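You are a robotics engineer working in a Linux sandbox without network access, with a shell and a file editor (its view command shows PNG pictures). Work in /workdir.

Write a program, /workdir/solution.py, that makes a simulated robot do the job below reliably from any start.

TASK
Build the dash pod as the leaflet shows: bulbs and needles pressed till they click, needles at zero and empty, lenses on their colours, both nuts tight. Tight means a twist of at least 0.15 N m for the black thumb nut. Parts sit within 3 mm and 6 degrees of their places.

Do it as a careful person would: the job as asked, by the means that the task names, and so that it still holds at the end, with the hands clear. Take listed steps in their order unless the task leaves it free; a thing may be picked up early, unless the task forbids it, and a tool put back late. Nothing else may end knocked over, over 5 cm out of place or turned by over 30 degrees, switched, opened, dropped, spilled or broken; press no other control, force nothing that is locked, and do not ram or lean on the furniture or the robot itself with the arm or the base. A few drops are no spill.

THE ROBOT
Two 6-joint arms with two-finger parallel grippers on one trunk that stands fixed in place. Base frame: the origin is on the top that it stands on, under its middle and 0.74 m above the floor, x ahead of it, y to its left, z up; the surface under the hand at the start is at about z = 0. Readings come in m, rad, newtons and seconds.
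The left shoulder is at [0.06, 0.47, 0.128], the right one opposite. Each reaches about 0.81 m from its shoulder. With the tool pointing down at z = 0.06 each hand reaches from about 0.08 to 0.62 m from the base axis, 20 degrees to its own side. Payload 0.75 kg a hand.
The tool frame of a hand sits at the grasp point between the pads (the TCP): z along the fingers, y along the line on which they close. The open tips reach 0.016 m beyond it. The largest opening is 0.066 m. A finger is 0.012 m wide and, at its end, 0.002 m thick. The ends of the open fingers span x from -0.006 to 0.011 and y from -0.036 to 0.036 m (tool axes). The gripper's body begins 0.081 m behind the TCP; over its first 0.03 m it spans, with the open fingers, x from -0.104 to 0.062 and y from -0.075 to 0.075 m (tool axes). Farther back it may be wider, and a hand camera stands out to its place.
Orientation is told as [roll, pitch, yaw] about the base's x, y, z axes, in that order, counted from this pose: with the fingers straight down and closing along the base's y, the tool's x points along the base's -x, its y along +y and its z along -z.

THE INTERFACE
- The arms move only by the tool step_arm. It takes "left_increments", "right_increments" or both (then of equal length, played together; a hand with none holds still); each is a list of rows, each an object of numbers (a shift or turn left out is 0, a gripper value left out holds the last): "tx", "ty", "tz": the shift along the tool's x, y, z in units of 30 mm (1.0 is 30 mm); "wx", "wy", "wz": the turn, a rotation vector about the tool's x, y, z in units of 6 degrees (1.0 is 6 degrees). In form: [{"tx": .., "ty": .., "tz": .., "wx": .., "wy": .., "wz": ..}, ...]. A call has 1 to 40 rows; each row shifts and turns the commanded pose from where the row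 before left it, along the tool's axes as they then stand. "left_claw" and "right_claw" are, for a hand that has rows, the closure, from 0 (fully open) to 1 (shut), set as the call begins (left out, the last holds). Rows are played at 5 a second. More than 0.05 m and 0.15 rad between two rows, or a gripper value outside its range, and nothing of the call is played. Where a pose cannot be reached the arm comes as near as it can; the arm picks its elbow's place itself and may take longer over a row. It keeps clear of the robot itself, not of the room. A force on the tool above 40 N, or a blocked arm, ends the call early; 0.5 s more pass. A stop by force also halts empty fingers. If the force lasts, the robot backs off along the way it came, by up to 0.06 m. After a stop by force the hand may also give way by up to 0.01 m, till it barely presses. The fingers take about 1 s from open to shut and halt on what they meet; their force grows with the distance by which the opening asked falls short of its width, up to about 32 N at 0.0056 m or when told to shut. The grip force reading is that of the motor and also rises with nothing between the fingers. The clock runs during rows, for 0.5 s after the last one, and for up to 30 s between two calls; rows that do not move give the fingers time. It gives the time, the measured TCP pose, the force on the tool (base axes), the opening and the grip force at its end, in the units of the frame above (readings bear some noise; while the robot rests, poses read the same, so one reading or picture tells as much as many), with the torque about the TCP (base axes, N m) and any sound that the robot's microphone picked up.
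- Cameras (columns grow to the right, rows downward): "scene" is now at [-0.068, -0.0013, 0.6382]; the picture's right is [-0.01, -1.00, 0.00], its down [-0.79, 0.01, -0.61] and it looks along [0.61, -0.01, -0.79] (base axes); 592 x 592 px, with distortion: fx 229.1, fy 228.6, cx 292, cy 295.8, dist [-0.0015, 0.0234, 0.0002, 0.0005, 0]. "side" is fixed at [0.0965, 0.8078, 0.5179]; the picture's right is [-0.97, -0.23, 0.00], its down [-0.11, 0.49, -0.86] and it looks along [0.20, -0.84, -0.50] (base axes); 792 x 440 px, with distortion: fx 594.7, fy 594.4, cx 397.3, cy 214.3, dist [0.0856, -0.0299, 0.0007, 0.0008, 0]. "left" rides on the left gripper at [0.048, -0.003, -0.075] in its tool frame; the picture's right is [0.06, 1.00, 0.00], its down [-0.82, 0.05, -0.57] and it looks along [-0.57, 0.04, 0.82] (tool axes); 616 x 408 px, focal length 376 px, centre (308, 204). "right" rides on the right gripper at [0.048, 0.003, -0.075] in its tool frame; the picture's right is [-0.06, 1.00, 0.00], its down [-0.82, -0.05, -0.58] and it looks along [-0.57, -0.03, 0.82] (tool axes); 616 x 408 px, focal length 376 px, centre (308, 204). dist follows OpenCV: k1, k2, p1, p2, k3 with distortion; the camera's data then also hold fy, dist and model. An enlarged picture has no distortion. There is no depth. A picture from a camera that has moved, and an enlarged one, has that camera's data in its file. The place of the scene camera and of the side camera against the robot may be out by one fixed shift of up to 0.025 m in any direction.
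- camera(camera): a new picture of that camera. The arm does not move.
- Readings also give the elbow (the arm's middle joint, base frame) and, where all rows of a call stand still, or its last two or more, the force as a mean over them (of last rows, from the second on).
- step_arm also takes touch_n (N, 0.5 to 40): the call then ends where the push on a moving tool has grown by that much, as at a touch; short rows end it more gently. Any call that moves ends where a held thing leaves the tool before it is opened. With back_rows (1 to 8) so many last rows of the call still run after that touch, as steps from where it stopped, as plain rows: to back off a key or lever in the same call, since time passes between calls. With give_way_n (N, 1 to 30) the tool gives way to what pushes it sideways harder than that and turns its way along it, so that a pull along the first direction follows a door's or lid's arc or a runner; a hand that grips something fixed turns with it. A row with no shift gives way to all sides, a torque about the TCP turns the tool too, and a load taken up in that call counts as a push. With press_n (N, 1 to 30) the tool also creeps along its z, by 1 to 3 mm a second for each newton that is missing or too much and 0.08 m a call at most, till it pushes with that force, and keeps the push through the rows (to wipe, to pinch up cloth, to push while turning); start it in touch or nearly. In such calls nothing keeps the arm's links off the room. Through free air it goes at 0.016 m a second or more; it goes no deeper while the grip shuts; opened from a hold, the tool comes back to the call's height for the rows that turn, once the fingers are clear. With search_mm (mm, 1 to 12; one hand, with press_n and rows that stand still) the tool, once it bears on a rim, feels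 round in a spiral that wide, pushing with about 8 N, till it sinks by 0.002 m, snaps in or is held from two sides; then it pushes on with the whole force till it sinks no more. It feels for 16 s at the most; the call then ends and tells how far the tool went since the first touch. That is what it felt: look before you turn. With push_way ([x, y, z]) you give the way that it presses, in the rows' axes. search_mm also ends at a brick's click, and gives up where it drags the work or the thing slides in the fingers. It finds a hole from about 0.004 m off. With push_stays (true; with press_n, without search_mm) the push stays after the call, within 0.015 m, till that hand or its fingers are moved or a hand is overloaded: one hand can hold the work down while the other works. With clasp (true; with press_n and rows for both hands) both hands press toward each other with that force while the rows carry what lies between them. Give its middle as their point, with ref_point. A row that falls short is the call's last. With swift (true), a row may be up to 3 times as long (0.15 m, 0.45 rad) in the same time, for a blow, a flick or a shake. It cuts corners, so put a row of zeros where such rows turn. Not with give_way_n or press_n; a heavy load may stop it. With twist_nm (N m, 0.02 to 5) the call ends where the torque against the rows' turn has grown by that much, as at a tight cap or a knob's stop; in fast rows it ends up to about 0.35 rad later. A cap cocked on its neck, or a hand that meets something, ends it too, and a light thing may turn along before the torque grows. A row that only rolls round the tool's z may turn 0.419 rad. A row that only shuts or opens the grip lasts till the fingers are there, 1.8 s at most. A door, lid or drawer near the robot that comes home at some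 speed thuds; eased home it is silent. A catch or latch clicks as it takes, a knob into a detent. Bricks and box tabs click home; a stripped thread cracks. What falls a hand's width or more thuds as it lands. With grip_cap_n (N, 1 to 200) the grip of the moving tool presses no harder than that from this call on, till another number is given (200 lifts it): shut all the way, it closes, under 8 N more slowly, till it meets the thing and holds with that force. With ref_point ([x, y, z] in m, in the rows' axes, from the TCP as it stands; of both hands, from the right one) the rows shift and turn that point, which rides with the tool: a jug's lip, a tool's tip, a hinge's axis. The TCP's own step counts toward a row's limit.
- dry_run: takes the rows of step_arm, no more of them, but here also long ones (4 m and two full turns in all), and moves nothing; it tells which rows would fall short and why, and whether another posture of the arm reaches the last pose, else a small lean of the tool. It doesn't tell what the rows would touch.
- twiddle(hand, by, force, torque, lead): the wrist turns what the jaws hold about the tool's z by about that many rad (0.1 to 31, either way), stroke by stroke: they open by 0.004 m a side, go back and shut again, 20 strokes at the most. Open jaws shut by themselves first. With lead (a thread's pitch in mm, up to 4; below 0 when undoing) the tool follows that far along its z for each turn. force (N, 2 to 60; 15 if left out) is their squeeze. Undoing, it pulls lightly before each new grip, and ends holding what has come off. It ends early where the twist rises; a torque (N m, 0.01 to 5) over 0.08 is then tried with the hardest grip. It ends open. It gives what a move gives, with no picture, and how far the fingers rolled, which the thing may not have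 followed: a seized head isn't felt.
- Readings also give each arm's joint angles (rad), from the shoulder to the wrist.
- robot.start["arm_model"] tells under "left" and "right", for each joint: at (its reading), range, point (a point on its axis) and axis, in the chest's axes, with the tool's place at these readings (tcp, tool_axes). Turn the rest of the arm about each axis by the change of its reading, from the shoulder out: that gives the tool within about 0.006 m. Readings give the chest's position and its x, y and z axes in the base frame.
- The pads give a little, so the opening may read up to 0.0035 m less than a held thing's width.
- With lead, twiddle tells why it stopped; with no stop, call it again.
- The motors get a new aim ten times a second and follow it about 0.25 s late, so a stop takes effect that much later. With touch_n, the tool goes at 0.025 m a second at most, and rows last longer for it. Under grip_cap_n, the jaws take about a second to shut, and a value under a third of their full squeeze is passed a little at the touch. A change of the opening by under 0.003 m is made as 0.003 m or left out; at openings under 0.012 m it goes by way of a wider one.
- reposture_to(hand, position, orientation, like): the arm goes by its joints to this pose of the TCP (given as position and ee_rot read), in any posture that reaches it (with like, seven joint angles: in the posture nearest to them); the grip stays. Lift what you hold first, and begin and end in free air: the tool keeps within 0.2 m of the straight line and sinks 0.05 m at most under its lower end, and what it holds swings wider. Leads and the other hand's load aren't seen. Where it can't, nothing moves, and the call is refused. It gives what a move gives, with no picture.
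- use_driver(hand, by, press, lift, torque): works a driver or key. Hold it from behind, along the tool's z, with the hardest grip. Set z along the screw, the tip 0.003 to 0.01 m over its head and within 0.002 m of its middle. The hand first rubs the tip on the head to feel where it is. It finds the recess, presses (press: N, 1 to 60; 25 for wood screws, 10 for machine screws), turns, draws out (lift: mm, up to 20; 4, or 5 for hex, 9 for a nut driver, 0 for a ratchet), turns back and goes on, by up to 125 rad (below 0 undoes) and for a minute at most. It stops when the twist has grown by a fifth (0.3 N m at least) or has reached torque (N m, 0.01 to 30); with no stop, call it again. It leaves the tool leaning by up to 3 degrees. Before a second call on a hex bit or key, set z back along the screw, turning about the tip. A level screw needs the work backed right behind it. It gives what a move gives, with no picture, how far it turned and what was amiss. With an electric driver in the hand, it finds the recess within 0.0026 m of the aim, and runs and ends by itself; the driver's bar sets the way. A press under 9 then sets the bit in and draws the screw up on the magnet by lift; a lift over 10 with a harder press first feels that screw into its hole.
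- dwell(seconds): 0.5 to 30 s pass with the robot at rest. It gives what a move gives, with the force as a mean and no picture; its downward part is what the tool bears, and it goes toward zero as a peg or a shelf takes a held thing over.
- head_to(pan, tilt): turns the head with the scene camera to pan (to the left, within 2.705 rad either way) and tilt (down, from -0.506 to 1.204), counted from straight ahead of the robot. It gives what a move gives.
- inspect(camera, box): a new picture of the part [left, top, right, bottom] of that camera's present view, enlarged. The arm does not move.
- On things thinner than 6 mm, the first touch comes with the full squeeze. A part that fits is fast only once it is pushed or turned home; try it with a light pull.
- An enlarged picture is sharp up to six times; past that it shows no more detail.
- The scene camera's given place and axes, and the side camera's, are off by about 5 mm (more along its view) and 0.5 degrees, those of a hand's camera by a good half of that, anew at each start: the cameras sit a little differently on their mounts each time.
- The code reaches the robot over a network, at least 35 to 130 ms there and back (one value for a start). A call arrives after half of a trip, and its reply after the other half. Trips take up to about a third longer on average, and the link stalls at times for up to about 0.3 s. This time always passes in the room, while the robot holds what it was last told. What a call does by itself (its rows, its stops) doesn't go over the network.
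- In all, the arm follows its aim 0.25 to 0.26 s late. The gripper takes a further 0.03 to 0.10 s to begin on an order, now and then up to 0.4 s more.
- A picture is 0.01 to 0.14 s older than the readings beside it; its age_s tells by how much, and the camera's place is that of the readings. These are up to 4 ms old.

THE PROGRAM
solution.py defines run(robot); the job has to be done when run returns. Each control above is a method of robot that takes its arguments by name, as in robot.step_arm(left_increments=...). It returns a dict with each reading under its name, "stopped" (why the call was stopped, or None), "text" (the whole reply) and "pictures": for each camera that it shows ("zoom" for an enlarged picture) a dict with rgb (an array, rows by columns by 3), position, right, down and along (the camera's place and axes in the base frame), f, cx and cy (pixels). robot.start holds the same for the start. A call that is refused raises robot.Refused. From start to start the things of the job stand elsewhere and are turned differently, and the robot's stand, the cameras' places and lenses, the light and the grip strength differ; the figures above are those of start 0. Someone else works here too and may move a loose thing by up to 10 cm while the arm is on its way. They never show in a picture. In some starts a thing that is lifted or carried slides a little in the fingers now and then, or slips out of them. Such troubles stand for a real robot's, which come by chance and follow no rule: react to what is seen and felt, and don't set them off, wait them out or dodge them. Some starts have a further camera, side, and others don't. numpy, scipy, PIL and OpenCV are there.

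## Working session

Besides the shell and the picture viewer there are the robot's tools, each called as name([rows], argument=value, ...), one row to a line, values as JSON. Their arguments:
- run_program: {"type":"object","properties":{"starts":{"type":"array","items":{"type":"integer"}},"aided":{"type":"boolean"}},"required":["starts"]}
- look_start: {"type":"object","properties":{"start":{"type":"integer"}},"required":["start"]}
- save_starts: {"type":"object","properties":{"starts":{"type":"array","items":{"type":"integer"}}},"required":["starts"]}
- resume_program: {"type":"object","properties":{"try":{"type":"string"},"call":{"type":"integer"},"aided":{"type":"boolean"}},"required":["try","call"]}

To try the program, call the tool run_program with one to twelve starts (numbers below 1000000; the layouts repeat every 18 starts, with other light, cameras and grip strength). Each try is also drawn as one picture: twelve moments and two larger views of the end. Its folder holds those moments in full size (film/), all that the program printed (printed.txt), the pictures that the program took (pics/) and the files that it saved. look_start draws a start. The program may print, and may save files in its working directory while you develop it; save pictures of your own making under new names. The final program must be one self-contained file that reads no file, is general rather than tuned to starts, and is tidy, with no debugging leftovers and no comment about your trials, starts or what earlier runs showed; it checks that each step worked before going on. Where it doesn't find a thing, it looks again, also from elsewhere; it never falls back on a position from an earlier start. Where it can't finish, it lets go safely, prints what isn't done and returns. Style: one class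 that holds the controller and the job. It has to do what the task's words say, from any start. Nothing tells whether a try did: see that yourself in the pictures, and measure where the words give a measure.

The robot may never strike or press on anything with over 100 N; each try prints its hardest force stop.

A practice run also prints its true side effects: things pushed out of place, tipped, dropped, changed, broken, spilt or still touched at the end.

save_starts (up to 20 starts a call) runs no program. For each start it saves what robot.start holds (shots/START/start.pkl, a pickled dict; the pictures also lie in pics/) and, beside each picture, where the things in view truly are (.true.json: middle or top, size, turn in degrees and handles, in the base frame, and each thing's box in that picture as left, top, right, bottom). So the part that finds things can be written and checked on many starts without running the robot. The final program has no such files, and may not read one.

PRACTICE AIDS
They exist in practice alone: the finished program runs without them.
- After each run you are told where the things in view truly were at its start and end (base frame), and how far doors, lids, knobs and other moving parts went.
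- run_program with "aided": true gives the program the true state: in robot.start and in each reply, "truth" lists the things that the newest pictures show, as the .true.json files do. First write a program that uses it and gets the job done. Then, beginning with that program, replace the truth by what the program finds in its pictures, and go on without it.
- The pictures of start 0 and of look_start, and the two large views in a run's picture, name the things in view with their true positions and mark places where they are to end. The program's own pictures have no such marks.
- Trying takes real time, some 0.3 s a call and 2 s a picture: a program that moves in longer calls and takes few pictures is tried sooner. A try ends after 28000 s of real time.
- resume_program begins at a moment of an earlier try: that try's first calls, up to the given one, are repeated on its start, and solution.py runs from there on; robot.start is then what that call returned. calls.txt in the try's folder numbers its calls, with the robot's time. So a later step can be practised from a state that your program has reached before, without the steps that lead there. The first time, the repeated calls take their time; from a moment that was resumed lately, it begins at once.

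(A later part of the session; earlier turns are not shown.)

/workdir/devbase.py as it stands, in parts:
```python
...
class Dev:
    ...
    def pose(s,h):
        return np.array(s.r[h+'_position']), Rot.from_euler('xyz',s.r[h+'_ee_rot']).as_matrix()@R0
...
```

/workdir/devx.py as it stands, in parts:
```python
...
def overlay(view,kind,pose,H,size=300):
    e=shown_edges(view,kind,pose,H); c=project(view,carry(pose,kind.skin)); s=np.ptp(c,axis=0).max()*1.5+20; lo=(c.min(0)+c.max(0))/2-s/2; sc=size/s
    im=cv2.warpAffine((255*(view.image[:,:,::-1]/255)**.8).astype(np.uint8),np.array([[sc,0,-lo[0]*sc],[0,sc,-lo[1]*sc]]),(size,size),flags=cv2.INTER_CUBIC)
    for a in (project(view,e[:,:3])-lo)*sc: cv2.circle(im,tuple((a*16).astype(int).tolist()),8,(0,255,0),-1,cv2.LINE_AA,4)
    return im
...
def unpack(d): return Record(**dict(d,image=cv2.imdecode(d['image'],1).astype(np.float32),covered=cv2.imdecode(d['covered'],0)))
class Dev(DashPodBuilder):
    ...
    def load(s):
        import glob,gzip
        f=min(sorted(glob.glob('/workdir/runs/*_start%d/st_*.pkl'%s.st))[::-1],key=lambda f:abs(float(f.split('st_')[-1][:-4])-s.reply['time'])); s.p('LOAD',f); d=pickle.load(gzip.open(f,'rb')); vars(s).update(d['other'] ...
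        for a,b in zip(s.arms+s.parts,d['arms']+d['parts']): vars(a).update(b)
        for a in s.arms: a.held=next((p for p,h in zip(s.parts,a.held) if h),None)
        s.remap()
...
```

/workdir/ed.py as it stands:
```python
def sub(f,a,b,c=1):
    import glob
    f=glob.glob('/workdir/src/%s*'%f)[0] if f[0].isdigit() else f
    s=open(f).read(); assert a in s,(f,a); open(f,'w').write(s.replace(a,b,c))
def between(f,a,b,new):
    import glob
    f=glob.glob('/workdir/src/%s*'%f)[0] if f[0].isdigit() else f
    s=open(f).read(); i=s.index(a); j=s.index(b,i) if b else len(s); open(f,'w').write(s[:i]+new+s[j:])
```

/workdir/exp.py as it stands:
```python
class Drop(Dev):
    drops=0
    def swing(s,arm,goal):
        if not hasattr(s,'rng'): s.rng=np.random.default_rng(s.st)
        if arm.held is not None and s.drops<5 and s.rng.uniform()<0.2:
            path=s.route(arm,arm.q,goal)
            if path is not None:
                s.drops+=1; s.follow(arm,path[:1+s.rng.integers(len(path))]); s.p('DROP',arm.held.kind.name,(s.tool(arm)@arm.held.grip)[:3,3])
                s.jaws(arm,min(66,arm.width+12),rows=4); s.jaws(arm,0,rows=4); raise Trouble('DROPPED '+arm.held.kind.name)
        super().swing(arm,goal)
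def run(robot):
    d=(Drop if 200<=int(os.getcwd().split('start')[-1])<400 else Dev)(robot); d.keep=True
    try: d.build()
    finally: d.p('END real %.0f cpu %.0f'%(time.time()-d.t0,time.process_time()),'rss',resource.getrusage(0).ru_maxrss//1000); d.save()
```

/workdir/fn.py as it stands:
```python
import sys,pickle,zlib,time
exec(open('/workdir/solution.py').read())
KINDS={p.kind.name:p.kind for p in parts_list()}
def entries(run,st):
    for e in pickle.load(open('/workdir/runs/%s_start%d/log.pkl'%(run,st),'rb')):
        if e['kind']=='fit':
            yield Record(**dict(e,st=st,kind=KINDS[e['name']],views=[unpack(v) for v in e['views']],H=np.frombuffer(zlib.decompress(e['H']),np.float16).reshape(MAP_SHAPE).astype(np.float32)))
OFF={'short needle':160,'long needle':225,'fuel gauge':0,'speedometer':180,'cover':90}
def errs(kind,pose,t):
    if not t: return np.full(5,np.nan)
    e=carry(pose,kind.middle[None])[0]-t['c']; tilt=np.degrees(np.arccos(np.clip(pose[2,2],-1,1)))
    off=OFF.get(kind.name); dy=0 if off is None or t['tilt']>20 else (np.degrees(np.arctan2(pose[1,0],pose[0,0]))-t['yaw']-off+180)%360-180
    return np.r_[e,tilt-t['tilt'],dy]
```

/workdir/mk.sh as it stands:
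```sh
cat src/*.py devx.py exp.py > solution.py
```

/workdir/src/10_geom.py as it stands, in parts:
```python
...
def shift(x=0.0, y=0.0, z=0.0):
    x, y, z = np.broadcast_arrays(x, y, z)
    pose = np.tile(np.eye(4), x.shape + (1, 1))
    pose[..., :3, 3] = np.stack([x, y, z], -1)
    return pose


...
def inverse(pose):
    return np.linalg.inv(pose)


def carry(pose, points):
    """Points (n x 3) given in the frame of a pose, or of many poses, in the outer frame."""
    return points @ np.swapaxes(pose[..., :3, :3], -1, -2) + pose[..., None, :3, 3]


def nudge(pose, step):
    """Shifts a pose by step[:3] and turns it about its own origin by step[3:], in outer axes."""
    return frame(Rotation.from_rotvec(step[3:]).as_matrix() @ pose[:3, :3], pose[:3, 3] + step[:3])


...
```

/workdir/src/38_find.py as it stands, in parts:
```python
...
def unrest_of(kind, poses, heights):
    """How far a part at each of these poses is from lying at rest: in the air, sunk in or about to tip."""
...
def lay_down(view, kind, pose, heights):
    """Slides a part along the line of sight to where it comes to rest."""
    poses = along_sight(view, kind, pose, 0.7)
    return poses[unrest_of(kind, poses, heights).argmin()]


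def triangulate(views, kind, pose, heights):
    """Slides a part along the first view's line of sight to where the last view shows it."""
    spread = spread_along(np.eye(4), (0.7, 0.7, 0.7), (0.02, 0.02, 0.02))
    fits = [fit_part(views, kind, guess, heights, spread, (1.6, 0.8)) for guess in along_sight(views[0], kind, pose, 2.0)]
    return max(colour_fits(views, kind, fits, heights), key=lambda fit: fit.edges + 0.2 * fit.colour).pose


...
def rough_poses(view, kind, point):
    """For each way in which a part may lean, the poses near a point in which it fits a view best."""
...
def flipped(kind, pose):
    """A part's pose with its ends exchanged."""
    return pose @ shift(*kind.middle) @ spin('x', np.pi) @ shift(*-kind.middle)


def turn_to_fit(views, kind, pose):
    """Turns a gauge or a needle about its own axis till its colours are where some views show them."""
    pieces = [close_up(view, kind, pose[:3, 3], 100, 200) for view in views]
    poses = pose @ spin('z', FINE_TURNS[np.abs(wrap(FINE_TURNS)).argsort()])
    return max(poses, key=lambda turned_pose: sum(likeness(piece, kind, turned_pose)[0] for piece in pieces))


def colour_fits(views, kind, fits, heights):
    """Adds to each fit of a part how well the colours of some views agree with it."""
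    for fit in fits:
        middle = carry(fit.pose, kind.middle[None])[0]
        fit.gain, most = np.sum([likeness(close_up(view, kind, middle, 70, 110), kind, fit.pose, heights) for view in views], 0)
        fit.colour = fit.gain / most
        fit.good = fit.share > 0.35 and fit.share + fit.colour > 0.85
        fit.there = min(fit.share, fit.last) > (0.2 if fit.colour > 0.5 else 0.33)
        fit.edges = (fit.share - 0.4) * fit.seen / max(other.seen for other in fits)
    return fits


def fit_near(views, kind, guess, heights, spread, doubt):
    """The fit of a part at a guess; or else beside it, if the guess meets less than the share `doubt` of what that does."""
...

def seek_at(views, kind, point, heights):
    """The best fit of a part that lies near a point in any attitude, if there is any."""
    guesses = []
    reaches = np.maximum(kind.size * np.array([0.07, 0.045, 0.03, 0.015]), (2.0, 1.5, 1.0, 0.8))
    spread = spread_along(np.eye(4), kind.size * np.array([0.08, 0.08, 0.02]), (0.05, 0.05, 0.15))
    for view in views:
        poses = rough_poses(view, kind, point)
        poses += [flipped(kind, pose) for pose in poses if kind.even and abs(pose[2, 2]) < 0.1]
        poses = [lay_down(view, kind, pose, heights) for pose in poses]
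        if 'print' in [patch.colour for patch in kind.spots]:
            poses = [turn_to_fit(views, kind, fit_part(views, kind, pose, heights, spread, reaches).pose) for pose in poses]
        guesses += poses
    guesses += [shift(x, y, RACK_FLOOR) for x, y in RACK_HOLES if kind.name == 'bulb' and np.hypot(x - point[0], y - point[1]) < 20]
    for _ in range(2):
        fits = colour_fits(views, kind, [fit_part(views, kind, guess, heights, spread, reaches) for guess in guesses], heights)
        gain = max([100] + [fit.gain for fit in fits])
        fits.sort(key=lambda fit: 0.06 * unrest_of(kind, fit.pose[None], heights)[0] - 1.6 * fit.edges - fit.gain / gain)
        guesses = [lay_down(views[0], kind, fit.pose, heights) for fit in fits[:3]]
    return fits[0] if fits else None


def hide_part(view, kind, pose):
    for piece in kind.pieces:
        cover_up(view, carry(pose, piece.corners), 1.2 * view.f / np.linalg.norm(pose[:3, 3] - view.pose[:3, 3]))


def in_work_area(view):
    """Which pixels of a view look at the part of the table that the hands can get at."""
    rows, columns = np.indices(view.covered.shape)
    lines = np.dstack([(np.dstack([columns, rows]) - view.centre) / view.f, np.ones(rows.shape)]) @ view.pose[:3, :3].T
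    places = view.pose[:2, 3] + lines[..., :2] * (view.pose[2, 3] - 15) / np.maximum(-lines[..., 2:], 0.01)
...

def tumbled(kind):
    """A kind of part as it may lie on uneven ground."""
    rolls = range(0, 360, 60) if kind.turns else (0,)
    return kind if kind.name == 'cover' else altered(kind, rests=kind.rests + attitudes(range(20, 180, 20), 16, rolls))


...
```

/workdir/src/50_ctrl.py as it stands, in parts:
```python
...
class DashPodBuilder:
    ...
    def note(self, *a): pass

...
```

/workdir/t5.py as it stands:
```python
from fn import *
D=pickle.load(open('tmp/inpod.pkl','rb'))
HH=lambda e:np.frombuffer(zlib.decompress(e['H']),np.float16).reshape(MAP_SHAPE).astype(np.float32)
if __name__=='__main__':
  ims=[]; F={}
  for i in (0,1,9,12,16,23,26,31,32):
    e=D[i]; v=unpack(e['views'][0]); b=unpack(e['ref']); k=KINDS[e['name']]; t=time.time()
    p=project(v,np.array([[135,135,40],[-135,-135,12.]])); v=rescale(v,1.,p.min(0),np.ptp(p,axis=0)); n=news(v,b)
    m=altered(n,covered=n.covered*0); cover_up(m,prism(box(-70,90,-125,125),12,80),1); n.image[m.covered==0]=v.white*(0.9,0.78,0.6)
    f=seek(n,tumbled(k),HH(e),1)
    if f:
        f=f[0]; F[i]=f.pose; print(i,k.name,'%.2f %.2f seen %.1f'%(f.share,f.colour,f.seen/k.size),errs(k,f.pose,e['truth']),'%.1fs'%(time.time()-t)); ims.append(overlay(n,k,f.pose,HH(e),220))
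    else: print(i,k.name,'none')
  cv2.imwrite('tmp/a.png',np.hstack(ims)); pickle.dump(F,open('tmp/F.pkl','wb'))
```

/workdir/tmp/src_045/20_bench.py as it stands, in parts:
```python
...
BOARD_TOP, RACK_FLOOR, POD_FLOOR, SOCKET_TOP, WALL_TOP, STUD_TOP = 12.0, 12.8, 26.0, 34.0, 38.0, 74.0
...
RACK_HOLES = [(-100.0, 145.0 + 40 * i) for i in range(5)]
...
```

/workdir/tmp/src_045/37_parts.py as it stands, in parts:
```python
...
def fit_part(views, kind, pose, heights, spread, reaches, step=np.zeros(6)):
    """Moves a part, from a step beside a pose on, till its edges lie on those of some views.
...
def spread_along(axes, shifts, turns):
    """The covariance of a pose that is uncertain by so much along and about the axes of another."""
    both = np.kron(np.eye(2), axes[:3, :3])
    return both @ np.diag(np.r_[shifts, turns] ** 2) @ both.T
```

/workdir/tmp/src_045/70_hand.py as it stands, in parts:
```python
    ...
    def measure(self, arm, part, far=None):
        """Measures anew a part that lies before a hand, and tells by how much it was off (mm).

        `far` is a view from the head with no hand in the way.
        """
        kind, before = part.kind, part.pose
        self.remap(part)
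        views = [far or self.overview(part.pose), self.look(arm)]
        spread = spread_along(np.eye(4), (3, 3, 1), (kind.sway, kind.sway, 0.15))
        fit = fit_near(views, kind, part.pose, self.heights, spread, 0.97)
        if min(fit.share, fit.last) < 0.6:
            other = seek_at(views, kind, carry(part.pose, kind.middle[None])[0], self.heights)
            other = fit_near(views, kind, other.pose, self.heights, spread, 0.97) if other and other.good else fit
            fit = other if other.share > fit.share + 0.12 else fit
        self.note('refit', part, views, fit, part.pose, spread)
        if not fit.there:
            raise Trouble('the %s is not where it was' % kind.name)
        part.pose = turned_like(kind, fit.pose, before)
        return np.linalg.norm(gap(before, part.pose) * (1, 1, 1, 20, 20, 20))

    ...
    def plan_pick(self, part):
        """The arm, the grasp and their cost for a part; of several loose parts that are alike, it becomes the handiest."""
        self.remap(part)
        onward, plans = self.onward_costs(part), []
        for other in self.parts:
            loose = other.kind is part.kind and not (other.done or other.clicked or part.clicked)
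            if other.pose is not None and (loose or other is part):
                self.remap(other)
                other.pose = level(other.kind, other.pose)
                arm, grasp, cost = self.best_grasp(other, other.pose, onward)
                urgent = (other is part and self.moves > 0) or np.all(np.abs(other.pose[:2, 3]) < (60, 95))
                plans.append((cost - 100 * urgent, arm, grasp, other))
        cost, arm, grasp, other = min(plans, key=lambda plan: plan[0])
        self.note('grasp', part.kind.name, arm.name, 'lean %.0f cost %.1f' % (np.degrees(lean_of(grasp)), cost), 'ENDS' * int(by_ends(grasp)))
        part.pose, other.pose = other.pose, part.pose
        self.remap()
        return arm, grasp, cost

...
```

```bash
cd /workdir && cat > t.py <<'E'
from ed import *
between('38',"def seek_at(","def hide_part(",'''def seek_at(views, kind, point, heights):
    """The best fit of a part that lies near a point in any attitude, if there is any."""
    def fitted(pose):
        return fit_part(views, kind, pose, heights, spread, reaches)

    def ranked(fits):
        gain = max([100] + [fit.gain for fit in colour_fits(views, kind, fits, heights)])
        return sorted(fits, key=lambda fit: 0.06 * unrest_of(kind, fit.pose[None], heights)[0] - 1.6 * fit.edges - fit.gain / gain)

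    reaches = np.maximum(kind.size * np.array([0.07, 0.045, 0.03, 0.015]), (2.0, 1.5, 1.0, 0.8))
    spread = spread_along(np.eye(4), kind.size * np.array([0.08, 0.08, 0.02]), (0.05, 0.05, 0.15))
    dial = 'print' in [patch.colour for patch in kind.spots]
    guesses = [shift(x, y, RACK_FLOOR) for x, y in RACK_HOLES if kind.name == 'bulb' and np.hypot(x - point[0], y - point[1]) < 20]
    for view in views:
        poses = rough_poses(view, kind, point)
        poses += [flipped(kind, pose) for pose in poses if (kind.even or dial) and abs(pose[2, 2]) < 0.1]
        poses = [lay_down(view, kind, pose, heights) for pose in poses]
        guesses += [turn_to_fit(views, kind, fitted(pose).pose) for pose in poses] if dial else poses
    if not guesses:
        return None
    best = ranked([fitted(guess) for guess in guesses])
    dice, middle = np.random.default_rng(0), shift(*kind.middle)
    for _ in range(2):
        if 0.5 < best[0].share + best[0].colour < 1.3:
            guesses = [nudge(fit.pose @ middle, dice.normal(0, [0.04 * kind.size] * 3 + [1.5 * kind.sway] * 3)) for fit in best[:6] * 5]
            best = ranked(best[:6] + [fitted(guess @ inverse(middle)) for guess in guesses])
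    return ranked([fitted(lay_down(views[0], kind, fit.pose, heights)) for fit in best[:3]])[0]


''')
sub('38',"fit.good = fit.share > 0.35 and fit.share + fit.colour > 0.85","fit.good = fit.share > 0.35 and fit.share + fit.colour > 0.85 and fit.share * fit.seen > 1.2 * min(kind.size, 60)")
E
python t.py && sh mk.sh && python t5.py; cat fd.py | head -50; ls pano | head -50 | tr '\n' ' '
```

```text
0 nut 0.65 0.24 seen 11.4 [-1.04 -0.57  0.6  -0.91  0.  ] 4.2s
1 bulb 0.82 0.87 seen 4.4 [-0.66  0.65  0.03 -1.41  0.  ] 1.2s
9 fuel gauge 0.68 0.90 seen 5.1 [ 0.22 -0.55 -0.5   1.34  0.  ] 5.9s
12 blue lens 0.87 0.95 seen 4.3 [ 0.76  0.14 -0.7   0.32  0.  ] 1.0s
16 fuel gauge 0.66 0.84 seen 7.6 [-2.7   0.27 -2.23 60.47  0.  ] 6.1s
23 orange lens 0.74 0.56 seen 4.7 [-1.34 -0.4   2.71  4.94  0.  ] 0.9s
26 green lens 0.81 0.82 seen 3.1 [ 0.02  0.15 -1.09 -1.21  0.  ] 1.0s
31 long needle 0.69 0.67 seen 4.1 [-2.69 -0.67  1.8  -4.83  0.  ] 3.9s
32 fuel gauge 0.61 0.45 seen 2.2 [  2.89 -11.1    7.99  53.65   0.  ] 28.3s
import pn
from pn import *
import sys
K={p.kind.name:p.kind for p in parts_list()}
for a in sys.argv[1:]:
    s,n,i=a.split(','); s=int(s); n=next(x for x in K if x.startswith(n)); k=K[n]
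    v,tr,b=pano(s); v.white=floor_colour(v); L=find_leaflet(v); H=surroundings(b,L); hide_fixtures(v,b,L); r=[r for r in ref(s) if r[0]==n][int(i)]; M=shift(*k.middle)
    c=(r[1]@M)[:3,3]; print(a,c,r[2:]); J=pn.judge
    def j(*x):
        f=J(*x)
        for g,q in zip(x[2],f): print('   lean %.0f->%.0f'%(np.degrees(np.arccos(g[2,2])),np.degrees(np.arccos(q.pose[2,2]))),gap(r[1]@M,q.pose@M)[:3],'share %.2f col %.2f score %.2f unrest %.1f'%(q.share,q.colour,q.score,unrest_of(k,q.pose[None],cv2.erode(H,np.ones((3,3))))[0]))
        return f
    pn.judge=j; f=seek_at(v,k,c,H); pn.judge=J
18.pkl 19.pkl 21.pkl 23.pkl 28.pkl 29.pkl 30.pkl 31.pkl 35.pkl 
```

```bash
cd /workdir && cat > t.py <<'E'
from ed import *
sub('38',"def hide_part(",'''def refit(views, kind, pose, heights):
    """The fit of a part that is thought to lie at a pose, but may be at another height or in another attitude."""
    spread = spread_along(np.eye(4), (3, 3, 1), (kind.sway, kind.sway, 0.15))
    fit = fit_near(views, kind, pose, heights, spread, 0.97)
    if min(fit.share, fit.last) < 0.6:
        found = seek_at(views, tumbled(kind) if over_pod(pose) else kind, carry(pose, kind.middle[None])[0], heights)
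        guesses = [found.pose] if found and found.good else []
        if over_pod(pose):
            guesses += [triangulate(views, kind, guess, heights) for guess in [pose, flipped(kind, pose)] + guesses]
        others = [fit_near(views, kind, guess, heights, spread, 0.97) for guess in guesses]
        fit = max([fit] + others, key=lambda other: other.share + 0.12 * (other is fit))
    return fit


def hide_part(''')
sub('38',"def tumbled(",'''def over_pod(pose):
    return abs(pose[0, 3] - 10) < 82 and abs(pose[1, 3]) < 126


def tumbled(''')
between('70',"        spread = spread_along(np.eye(4), (3, 3, 1)","        self.note('refit'","""        fit = refit(views, kind, part.pose, self.heights)
""")
sub('70',"self.note('refit', part, views, fit, part.pose, spread)","self.note('refit', part, views, fit, part.pose, None)")
sub('70',"np.all(np.abs(other.pose[:2, 3]) < (60, 95))","over_pod(other.pose)")
E
python t.py && sh mk.sh && cat > t6.py <<'E'
from t5 import *
F=pickle.load(open('tmp/F.pkl','rb')); ims=[]
for i,j in ((2,None),(3,None),(10,9),(11,9),(13,None),(14,12),(17,16),(18,16),(21,None),(22,None),(24,23),(27,None),(33,32),(34,32)):
    e=D[i]; vs=[unpack(v) for v in e['views']]; k=KINDS[e['name']]; H=HH(e); t=time.time(); g=e['old'] if j is None else F[j]
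    f=refit(vs,k,g,H); print(i,k.name,'%.2f %.2f %.2f'%(f.share,f.last,f.colour),f.there,errs(k,g,e['truth'])[:4].round(),errs(k,f.pose,e['truth'])[:4].round(),'%.0fs'%(time.time()-t),flush=True)
    ims.append(np.vstack([overlay(v,k,f.pose,H,140) for v in vs]))
cv2.imwrite('tmp/a.png',np.hstack(ims))
E
python t6.py
```

```text
2 bulb 0.79 0.79 0.90 True [ 3.  1. -7.  4.] [-1.  1.  1.  0.] 8s
3 bulb 0.74 0.70 0.90 True [ 3.  1. -7.  3.] [-1.  1.  0.  0.] 8s
10 fuel gauge 0.61 0.56 0.64 True [ 0. -1. -0.  1.] [ 0. -0. -1.  1.] 21s
11 fuel gauge 0.00 0.00 0.00 False [ 0. -1. -0.  1.] [ 0. -1. -0.  1.] 9s
13 blue lens 0.86 0.85 0.94 True [  9.   3. -17.  90.] [ 0. -0.  0.  0.] 4s
14 blue lens 0.92 0.95 0.91 True [ 1.  0. -1.  0.] [ 0. -0.  0.  1.] 0s
17 fuel gauge 0.75 0.00 0.29 False [-3.  0. -2. 60.] [-3. -0. -2. 61.] 13s
18 fuel gauge 0.61 0.00 0.66 False [-3.  0. -2. 60.] [ 33.   1. -45.   0.] 17s
21 bulb 0.47 0.57 0.68 True [13. 42.  4. 35.] [ 27.  47. -14.  35.] 6s
22 bulb 0.84 0.89 0.88 True [ 1.  1.  0. -1.] [-0.  0.  0. -0.] 0s
24 orange lens 0.94 0.99 0.78 True [-1. -0.  3.  5.] [ 0. -0.  0.  0.] 4s
27 green lens 0.83 0.88 0.85 True [-0.  0. -0. -1.] [-0.  0. -0. -1.] 0s
33 fuel gauge 0.44 0.00 0.43 False [  3. -11.   8.  54.] [  5. -11.   8.  54.] 13s
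34 fuel gauge 0.66 0.63 0.63 True [  3. -11.   8.  54.] [-0.  0.  1.  1.] 20s
```

View /workdir/tmp/a.png

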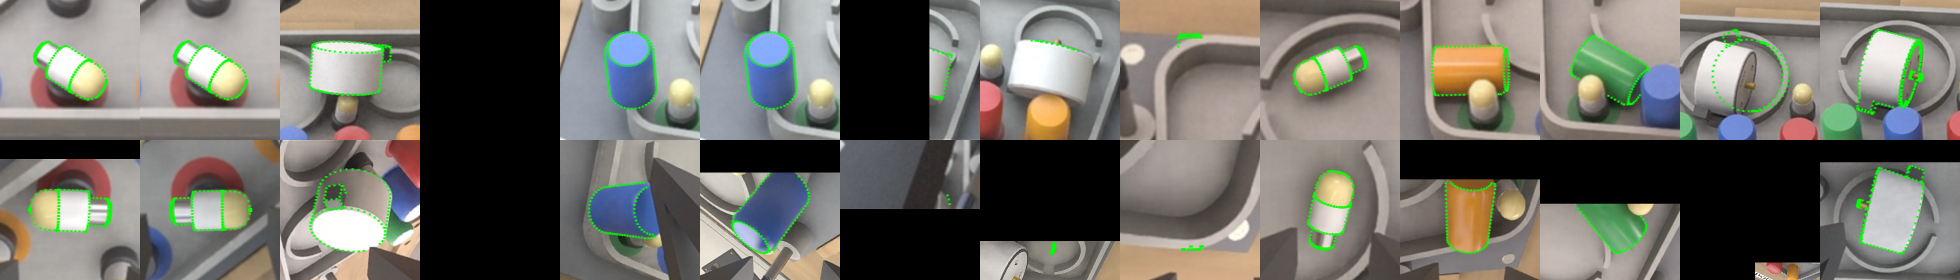

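```bash
cd /workdir; ls; wc -l src/*.py devx.py exp.py; cat src/38_find.py
```

```text
an.py
cal.py
devbase.py
devx.py
ed.py
ev.sh
exp.py
exp_full.py
exp_nut.py
fd.py
fingfit.py
fn.py
fn1.py
fn2.py
fn3.py
fn4.py
fn5.py
fn6.py
ft.py
ftfit.py
grid.py
ident.py
kin.py
kinerr.py
kinerr2.py
kinerr3.py
lagfit.py
lagfit2.py
lay.py
lg.sh
m1.py
mk.sh
mont.py
pano
pf1.py
pf2.py
pfit.py
pics
plot.py
pn.py
podfit.py
podfit2.py
podfit3.py
runs
shots
solution.py
src
start0
t.py
t2.py
t3.py
t4.py
t5.py
t6.py
tmp
vt.py
vv.py
   132 src/10_geom.py
    60 src/11_arm.py
   127 src/20_bench.py
   142 src/30_view.py
    76 src/35_room.py
    92 src/36_grasp.py
   203 src/37_parts.py
   328 src/38_find.py
   436 src/50_ctrl.py
   116 src/60_plan.py
   303 src/70_hand.py
    85 src/75_nut.py
    90 src/80_job.py
    88 devx.py
    14 exp.py
  2292 total
# ---------------------------------------------------------------- finding the parts

# Each colour has a weight, and lies within some planes in the space of log(red / green),
# log(green / blue) and log(brightness), all counted from the colour of the pod's floor.
COLOURS = {'green': (1.0, [(-8, 0, 0, -1.6)]),
           'blue': (1.0, [(0, -10, 0, -2.2)]),
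           'red': (1.0, [(11, -10, 0, -2.4), (11, 0, 1.5, -3.0)]),
           'orange': (1.0, [(10, 2, 0, -1.2), (3, 16, 4, -6.4)]),
           'yellow': (1.5, [(-28, 18, 0.7, -1.5), (10, 0, 1, 2.5), (0, 0, 5, 4.5), (-10, 0, 0, 3.2)]),
           'white': (1.0, [(-10, -20, 4, 2.5), (0, 0, 9, 4.8), (10, 10, 0, 2.2), (15, 0, 0, 3.0)]),
           'pale': (0.5, [(-4, -10, 3, 2.0), (0, 0, 8, 6.0), (10, 10, 0, 2.2)]),
           'black': (1.0, [(-2, -8, -6, -4.3)]),
           'hole': (2.0, [(0, 0, -4, -3.0)]),
           'bore': (3.0, [(0, 0, -5, -0.9)]),
           'print': (4.0, [(25, -20, 0, -0.3), (0, 0, 8, 5.0)]),
           'metal': (0.4, [(0, -10, 0, 1.5)]),
           'brass': (0.3, [(-20, 22, -2, -3.5)]),
           'glass': (0.0, [(0, 0, 0, 0)])}
SHADES = list(COLOURS)
REACHES = (3.5, 2.2, 1.4, 0.9, 0.6, 0.5)


def floor_colour(view):
    points = np.c_[ring(*RINGS[1][:2], 12.0), np.full(25, POD_FLOOR)]
    return np.median(sample(view.image, project(view, points)), 0)


def rescale(view, scale, low, size):
    """A piece of a view, from a corner on, in another scale."""
    low, size = np.floor(low), np.array(size, int)
    span = np.rint(size / scale).astype(int)
    layers = [cv2.warpAffine(layer, np.c_[np.eye(2), -low], tuple(span.tolist()), flags=cv2.INTER_NEAREST, borderValue=1)
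              for layer in (view.image, view.covered)]
    image, covered = (cv2.resize(layer, tuple(size.tolist()), interpolation=cv2.INTER_AREA) for layer in layers)
    scale = size / span
    return Record(image=image, covered=covered, pose=view.pose, white=view.white, f=view.f * scale.mean(),
                  centre=(view.centre - low + 0.5) * scale - 0.5)


def close_up(view, kind, point, across, size):
    """A square piece of a view round a point, in a scale in which a part is so many pixels across."""
    scale = across / kind.size * np.linalg.norm(point - view.pose[:3, 3]) / view.f
    piece = rescale(view, scale, project(view, point) - size / scale / 2, (size, size))
    piece.signs = {shape.colour: sign_of(piece, shape.colour) for shape in kind.pieces + kind.spots}
    return piece


def sign_of(view, colour):
    """How much each pixel speaks for a colour, or against it."""
    logs = np.log((view.image + 5) / (np.float32(view.white) + 5))
    red, green, blue = np.moveaxis(logs, 2, 0)
    bright = np.maximum(np.maximum(red, green), blue)
    weight, planes = COLOURS[colour]
    inside = np.min([a * (red - green) + b * (green - blue) + c * bright + d for a, b, c, d in planes], 0)
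    return weight * np.clip(inside, -1, 1) * (view.covered == 0)


def stencil(view, kind, pose, heights=None):
    """For each pixel of a view, the place in SHADES of the colour that a part shows there; -1 beside it."""
    eye = carry(inverse(pose), view.pose[None, :3, 3])[0]
    shapes = sorted(kind.pieces, key=lambda piece: -np.linalg.norm(piece.corners.mean(0) - eye))
    shapes += [patch for patch in kind.spots if (eye[2] - patch.corners[0, 2]) * patch.up > 0]
    image = np.full(view.covered.shape, -1, np.int8)
    for shape in shapes:
        corners = carry(pose, shape.corners)
        corners = corners if heights is None else corners[unhidden(view, corners + (0, 0, 1.5), heights)]
        if len(corners) > 2:
            outline = cv2.convexHull(np.rint(16 * project(view, corners)).astype(np.int32))
            cv2.fillConvexPoly(image, outline, SHADES.index(shape.colour), shift=4)
    return image


def likeness(piece, kind, pose, heights=None):
    """How much a close-up speaks for a part at a pose, and how much it could."""
    image = np.where(piece.covered, -1, stencil(piece, kind, pose, heights))
    signs = [(sign[image == SHADES.index(colour)], COLOURS[colour][0]) for colour, sign in piece.signs.items()]
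    return sum(values.sum() for values, _ in signs), sum(len(values) * weight for values, weight in signs) + 1


def sight_line(view, pixel):
    return unit(view.pose[:3, :3] @ np.r_[(pixel - view.centre) / view.f, 1])


def unrest_of(kind, poses, heights):
    """How far a part at each of these poses is from lying at rest: in the air, sunk in or about to tip."""
    skin = carry(poses, kind.skin)
    over, gaps, under = (skin[..., 2] - height_at(each, skin) for each in (cv2.erode(heights, None), heights, cv2.dilate(heights, None)))
    spread = (skin - carry(poses, kind.mass[None]))[..., :2] @ ring(0, 0, 1, 8).T
    tipping = -np.where((under < gaps.min(1, keepdims=True) + 1.5)[..., None], spread, -kind.size).max(1).min(1)
    return 0.8 * (under.min(1).clip(0) - over.min(1).clip(None, 0)) + 0.2 * np.abs(gaps.min(1)) + 0.3 * np.clip(tipping, 0, 12)


def along_sight(view, kind, pose, step):
    """A part's pose slid along the line of sight to all the heights at which it might lie."""
    middle = carry(pose, kind.middle[None])[0]
    line = middle - view.pose[:3, 3]
    return shift(*np.outer(line / line[2], np.arange(4, 72 + kind.middle[2], step) - middle[2])) @ pose


def lay_down(view, kind, pose, heights):
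    """Slides a part along the line of sight to where it comes to rest."""
    poses = along_sight(view, kind, pose, 0.7)
    return poses[unrest_of(kind, poses, heights).argmin()]


def triangulate(views, kind, pose, heights):
    """Slides a part along the first view's line of sight to where the last view shows it."""
    spread = spread_along(np.eye(4), (0.7, 0.7, 0.7), (0.02, 0.02, 0.02))
    fits = [fit_part(views, kind, guess, heights, spread, (1.6, 0.8)) for guess in along_sight(views[0], kind, pose, 2.0)]
    return max(colour_fits(views, kind, fits, heights), key=lambda fit: fit.edges + 0.2 * fit.colour).pose


def grain(view):
    """The way of the edges in a view, as the cosine and the sine of twice their normal's angle."""
    down, right = np.gradient(cv2.GaussianBlur(np.log(view.image + 10), (0, 0), 0.7), axis=(0, 1))
    layers = [(right ** 2 - down ** 2).sum(2), 2 * (right * down).sum(2)]
    strength = np.hypot(*layers) + 0.002
    return [cv2.GaussianBlur(layer / strength * (view.covered == 0), (0, 0), 0.6) for layer in layers]


def edge_stencils(view, kind, pose):
    """What the edges of a part would add to the grain of a view."""
    edges = shown_edges(view, kind, pose, None)
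    pixels = project(view, edges[:, :3])
    x, y = unit(project(view, edges[:, :3] + 0.1 * edges[:, 3:6]) - pixels).T
    layers = np.zeros((2, *view.covered.shape), np.float32)
    layers[(slice(None), *np.rint(pixels).astype(int).T[::-1])] = y ** 2 - x ** 2, -2 * x * y
    return layers / (np.hypot(*layers).sum() + 1)


def rough_poses(view, kind, point):
    """For each way in which a part may lean, the poses near a point in which it fits a view best."""
    piece, found = close_up(view, kind, point, 32, 96), {}
    layers, blank = grain(piece), altered(piece, covered=0 * piece.covered)
    area = 1.5 * (stencil(piece, kind, shift(*point - kind.middle)) >= 0).sum()
    for attitude in kind.rests:
        pose = shift(*point) @ attitude @ shift(*-kind.middle)
        image = stencil(piece, kind, pose)[22:-22, 22:-22]
        pairs = [(sign, np.float32((image == SHADES.index(colour)) / area)) for colour, sign in piece.signs.items()]
        pairs += zip(layers, edge_stencils(blank, kind, pose)[:, 22:-22, 22:-22])
        score = sum(cv2.matchTemplate(layer, pattern, cv2.TM_CCORR) for layer, pattern in pairs)
        step = np.array(np.unravel_index(score.argmax(), score.shape))[::-1] - 22
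        line = sight_line(piece, project(piece, point) + step) * np.linalg.norm(point - view.pose[:3, 3])
        found.setdefault(round(attitude[2, 2], 2), []).append((score.max(), shift(*view.pose[:3, 3] + line - point) @ pose))
    found = [sorted(entries, key=lambda entry: -entry[0])[:2] for entries in found.values()]
    limit = max(0.3, 0.6 * max(entries[0][0] for entries in found))
    return [pose for entries in found for score, pose in entries if score > limit]


def flipped(kind, pose):
    """A part's pose with its ends exchanged."""
    return pose @ shift(*kind.middle) @ spin('x', np.pi) @ shift(*-kind.middle)


def turn_to_fit(views, kind, pose):
    """Turns a gauge or a needle about its own axis till its colours are where some views show them."""
    pieces = [close_up(view, kind, pose[:3, 3], 100, 200) for view in views]
    poses = pose @ spin('z', FINE_TURNS[np.abs(wrap(FINE_TURNS)).argsort()])
    return max(poses, key=lambda turned_pose: sum(likeness(piece, kind, turned_pose)[0] for piece in pieces))


def colour_fits(views, kind, fits, heights):
    """Adds to each fit of a part how well the colours of some views agree with it."""
    for fit in fits:
        middle = carry(fit.pose, kind.middle[None])[0]
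        fit.gain, most = np.sum([likeness(close_up(view, kind, middle, 70, 110), kind, fit.pose, heights) for view in views], 0)
        fit.colour = fit.gain / most
        fit.good = fit.share > 0.35 and fit.share + fit.colour > 0.85 and fit.share * fit.seen > 1.2 * min(kind.size, 60)
        fit.there = min(fit.share, fit.last) > (0.2 if fit.colour > 0.5 else 0.33)
        fit.edges = (fit.share - 0.4) * fit.seen / max(other.seen for other in fits)
    return fits


def fit_near(views, kind, guess, heights, spread, doubt):
    """The fit of a part at a guess; or else beside it, if the guess meets less than the share `doubt` of what that does."""
    def best_of(fits):
        return max(colour_fits(views, kind, fits, heights), key=lambda fit: fit.edges + 0.2 * fit.colour - 0.03 * fit.surprise)

    def fit_from(pose):
        fits = [fit_part(views, kind, pose, heights, spread / 30 + np.diag([0.12] * 3 + [0.006] * 3) ** 2, REACHES[2:])]
        if kind.turns:
            loose = spread / 30 + spread_along(pose, (0.15, 0.15, 0.15), (0.006, 0.006, 0.05))
            fits += [fit_part(views, kind, start, heights, loose, REACHES[2:]) for start in (pose, turn_to_fit(views, kind, fits[0].pose))]
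            if colour_fits(views, kind, fits, heights)[2].colour < max(0.2, fits[1].colour + 0.02):
                fits.pop()
        return best_of(fits)

    steps = np.random.default_rng(0).multivariate_normal(np.zeros(6), 2 * spread, 12)
    moved = best_of([fit_part(views, kind, guess, heights, spread, REACHES, step) for step in [np.zeros(6), *steps]])
    calm, moved = fit_from(guess), fit_from(moved.pose)
    return calm if calm.share >= doubt * moved.share else moved


def seek_at(views, kind, point, heights):
    """The best fit of a part that lies near a point in any attitude, if there is any."""
    def fitted(pose):
        return fit_part(views, kind, pose, heights, spread, reaches)

    def ranked(fits):
        gain = max([100] + [fit.gain for fit in colour_fits(views, kind, fits, heights)])
        return sorted(fits, key=lambda fit: 0.06 * unrest_of(kind, fit.pose[None], heights)[0] - 1.6 * fit.edges - fit.gain / gain)

    reaches = np.maximum(kind.size * np.array([0.07, 0.045, 0.03, 0.015]), (2.0, 1.5, 1.0, 0.8))
    spread = spread_along(np.eye(4), kind.size * np.array([0.08, 0.08, 0.02]), (0.05, 0.05, 0.15))
    dial = 'print' in [patch.colour for patch in kind.spots]
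    guesses = [shift(x, y, RACK_FLOOR) for x, y in RACK_HOLES if kind.name == 'bulb' and np.hypot(x - point[0], y - point[1]) < 20]
    for view in views:
        poses = rough_poses(view, kind, point)
        poses += [flipped(kind, pose) for pose in poses if (kind.even or dial) and abs(pose[2, 2]) < 0.1]
        poses = [lay_down(view, kind, pose, heights) for pose in poses]
        guesses += [turn_to_fit(views, kind, fitted(pose).pose) for pose in poses] if dial else poses
    if not guesses:
        return None
    best = ranked([fitted(guess) for guess in guesses])
    dice, middle = np.random.default_rng(0), shift(*kind.middle)
    for _ in range(2):
        if 0.5 < best[0].share + best[0].colour < 1.3:
            guesses = [nudge(fit.pose @ middle, dice.normal(0, [0.04 * kind.size] * 3 + [1.5 * kind.sway] * 3)) for fit in best[:6] * 5]
            best = ranked(best[:6] + [fitted(guess @ inverse(middle)) for guess in guesses])
    return ranked([fitted(lay_down(views[0], kind, fit.pose, heights)) for fit in best[:3]])[0]


def refit(views, kind, pose, heights):
    """The fit of a part that is thought to lie at a pose, but may be at another height or in another attitude."""
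    spread = spread_along(np.eye(4), (3, 3, 1), (kind.sway, kind.sway, 0.15))
    fit = fit_near(views, kind, pose, heights, spread, 0.97)
    if min(fit.share, fit.last) < 0.6:
        found = seek_at(views, tumbled(kind) if over_pod(pose) else kind, carry(pose, kind.middle[None])[0], heights)
        guesses = [found.pose] if found and found.good else []
        if over_pod(pose):
            guesses += [triangulate(views, kind, guess, heights) for guess in [pose, flipped(kind, pose)] + guesses]
        others = [fit_near(views, kind, guess, heights, spread, 0.97) for guess in guesses]
        fit = max([fit] + others, key=lambda other: other.share + 0.12 * (other is fit))
    return fit


def hide_part(view, kind, pose):
    for piece in kind.pieces:
        cover_up(view, carry(pose, piece.corners), 1.2 * view.f / np.linalg.norm(pose[:3, 3] - view.pose[:3, 3]))


def in_work_area(view):
    """Which pixels of a view look at the part of the table that the hands can get at."""
    rows, columns = np.indices(view.covered.shape)
    lines = np.dstack([(np.dstack([columns, rows]) - view.centre) / view.f, np.ones(rows.shape)]) @ view.pose[:3, :3].T
    places = view.pose[:2, 3] + lines[..., :2] * (view.pose[2, 3] - 15) / np.maximum(-lines[..., 2:], 0.01)
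    return np.all((places > WORK_AREA.min(0)) & (places < WORK_AREA.max(0)), -1)


def seek(view, kind, heights, count):
    """Looks through a view for up to so many parts of a kind; gives their fits, the best first."""
    scale = 8 / min(kind.size, 60) * view.pose[2, 3] / view.f
    small = rescale(view, scale, (0, 0), np.array(view.covered.shape[::-1]) * scale)
    hints = np.max([sign_of(small, colour) for colour in kind.colours], 0).clip(0) * in_work_area(small)
    width = 0.25 * kind.size * small.f / view.pose[2, 3]
    hints, fits = cv2.GaussianBlur(hints, (0, 0), width) - cv2.GaussianBlur(hints, (0, 0), 2.5 * width), []
    view = altered(view, covered=view.covered.copy())
    for _ in range(2 * count + 3):
        pixel = np.array(np.unravel_index(hints.argmax(), hints.shape))[::-1]
        if hints.max() < 0.04 or sum(fit.share + fit.colour > 1.2 for fit in fits) >= count:
            break
        cv2.circle(hints, pixel.tolist(), int(2.2 * width), 0, -1)
        line = sight_line(small, pixel)
        point = view.pose[:3, 3] + line * (20 - view.pose[2, 3]) / min(line[2], -0.1)
        fit = seek_at([view], kind, point, heights)
        if fit and fit.good:
            fits.append(fit)
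            hide_part(view, kind, fit.pose)
    return sorted(fits, key=lambda fit: -fit.share - fit.colour)[:count]


def news(view, before):
    """A view in which all that has not changed since an earlier one is painted over in a colour that no part has."""
    corners = np.c_[box(-50, 70, -100, 100)[:4], np.full(4, WALL_TOP)]
    warp = cv2.getPerspectiveTransform(*(np.float32(project(each, corners)) for each in (before, view)))
    old = cv2.warpPerspective(before.image, warp, view.covered.shape[::-1], view.image.copy(), borderMode=cv2.BORDER_TRANSPARENT)
    new, old = (np.log(cv2.GaussianBlur(image, (0, 0), 0.8) + 20) for image in (view.image, old))
    change = np.maximum(new - cv2.dilate(old, None), cv2.erode(old, None) - new).max(2)
    share = np.clip(4 * cv2.GaussianBlur(np.float32(change > 0.07), (0, 0), 3.0) - 0.5, 0, 1)[..., None]
    return altered(view, image=share * view.image + (1 - share) * np.float32(view.white * (0.9, 0.78, 0.6)))


def over_pod(pose):
    return abs(pose[0, 3] - 10) < 82 and abs(pose[1, 3]) < 126


def tumbled(kind):
    """A kind of part as it may lie on uneven ground."""
    rolls = range(0, 360, 60) if kind.turns else (0,)
    return kind if kind.name == 'cover' else altered(kind, rests=kind.rests + attitudes(range(20, 180, 20), 16, rolls))


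def leaflet_points(across, up):
    across, up = np.broadcast_arrays(across, up)
    return np.c_[up / LEAFLET_SLOPE, across, up]


def find_leaflet(view):
    """The pose of the middle of the leaflet's foot, found by the sheet being lighter than the table."""
    def border(inset):
        sides = [leaflet_points(way * (LEAFLET_HALF - inset), np.arange(8, 50, 4)) for way in (1, -1)]
        return np.vstack([leaflet_points(np.linspace(-200, 200, 21), 1.5 * inset)] + sides)

    grey = cv2.GaussianBlur(view.image.mean(2), (0, 0), 3)
    x, y, turn = (axis.ravel() for axis in np.meshgrid(np.arange(140, 230, 3), np.arange(-150, 151, 3), np.arange(-0.1, 0.11, 0.025)))
    poses = (shift(x, y) @ spin('z', turn)).astype(np.float32)
    inner, outer = (sample(grey, project(view, carry(poses, border(inset)))).sum(1) for inset in (4, -4))
    return poses[(inner - outer).argmax()].astype(float)


def hide_pod(view, kind, open_pod):
    """Leaves the pod and its label out of a view, or only what has the colour of a kind of part in it."""
    solids = [prism(box(-59, 78, -113, 113), BOARD_TOP, WALL_TOP)] * (not open_pod)
    solids += [prism(box(-132, -112, -61, 61), BOARD_TOP, BOARD_TOP + 0.5)] * (not open_pod or 'white' in kind.colours)
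    solids += [turned([(4.5, WALL_TOP), (4.5, STUD_TOP)], x, y) for x, y in STUDS]
    solids += [turned([(12.8, POD_FLOOR)], *place) for place, colour in zip(SOCKETS, LENS_COLOURS) if colour in kind.colours]
    solids += [turned([(8, POD_FLOOR), (8, SOCKET_TOP)], *place) for place in SOCKETS if 'black' in kind.colours]
    for corners in solids:
        cover_up(view, corners, 1)


def hide_fixtures(view, base, leaflet):
    """Leaves out of a view what looks like a part but is none."""
    sheet = np.vstack([leaflet_points(np.array([-1, 1]) * (LEAFLET_HALF + 5), up) for up in (-6, 300)])
    for corners in [carry(leaflet, sheet)] + fixtures(base):
        cover_up(view, corners, view.f / 300)
```

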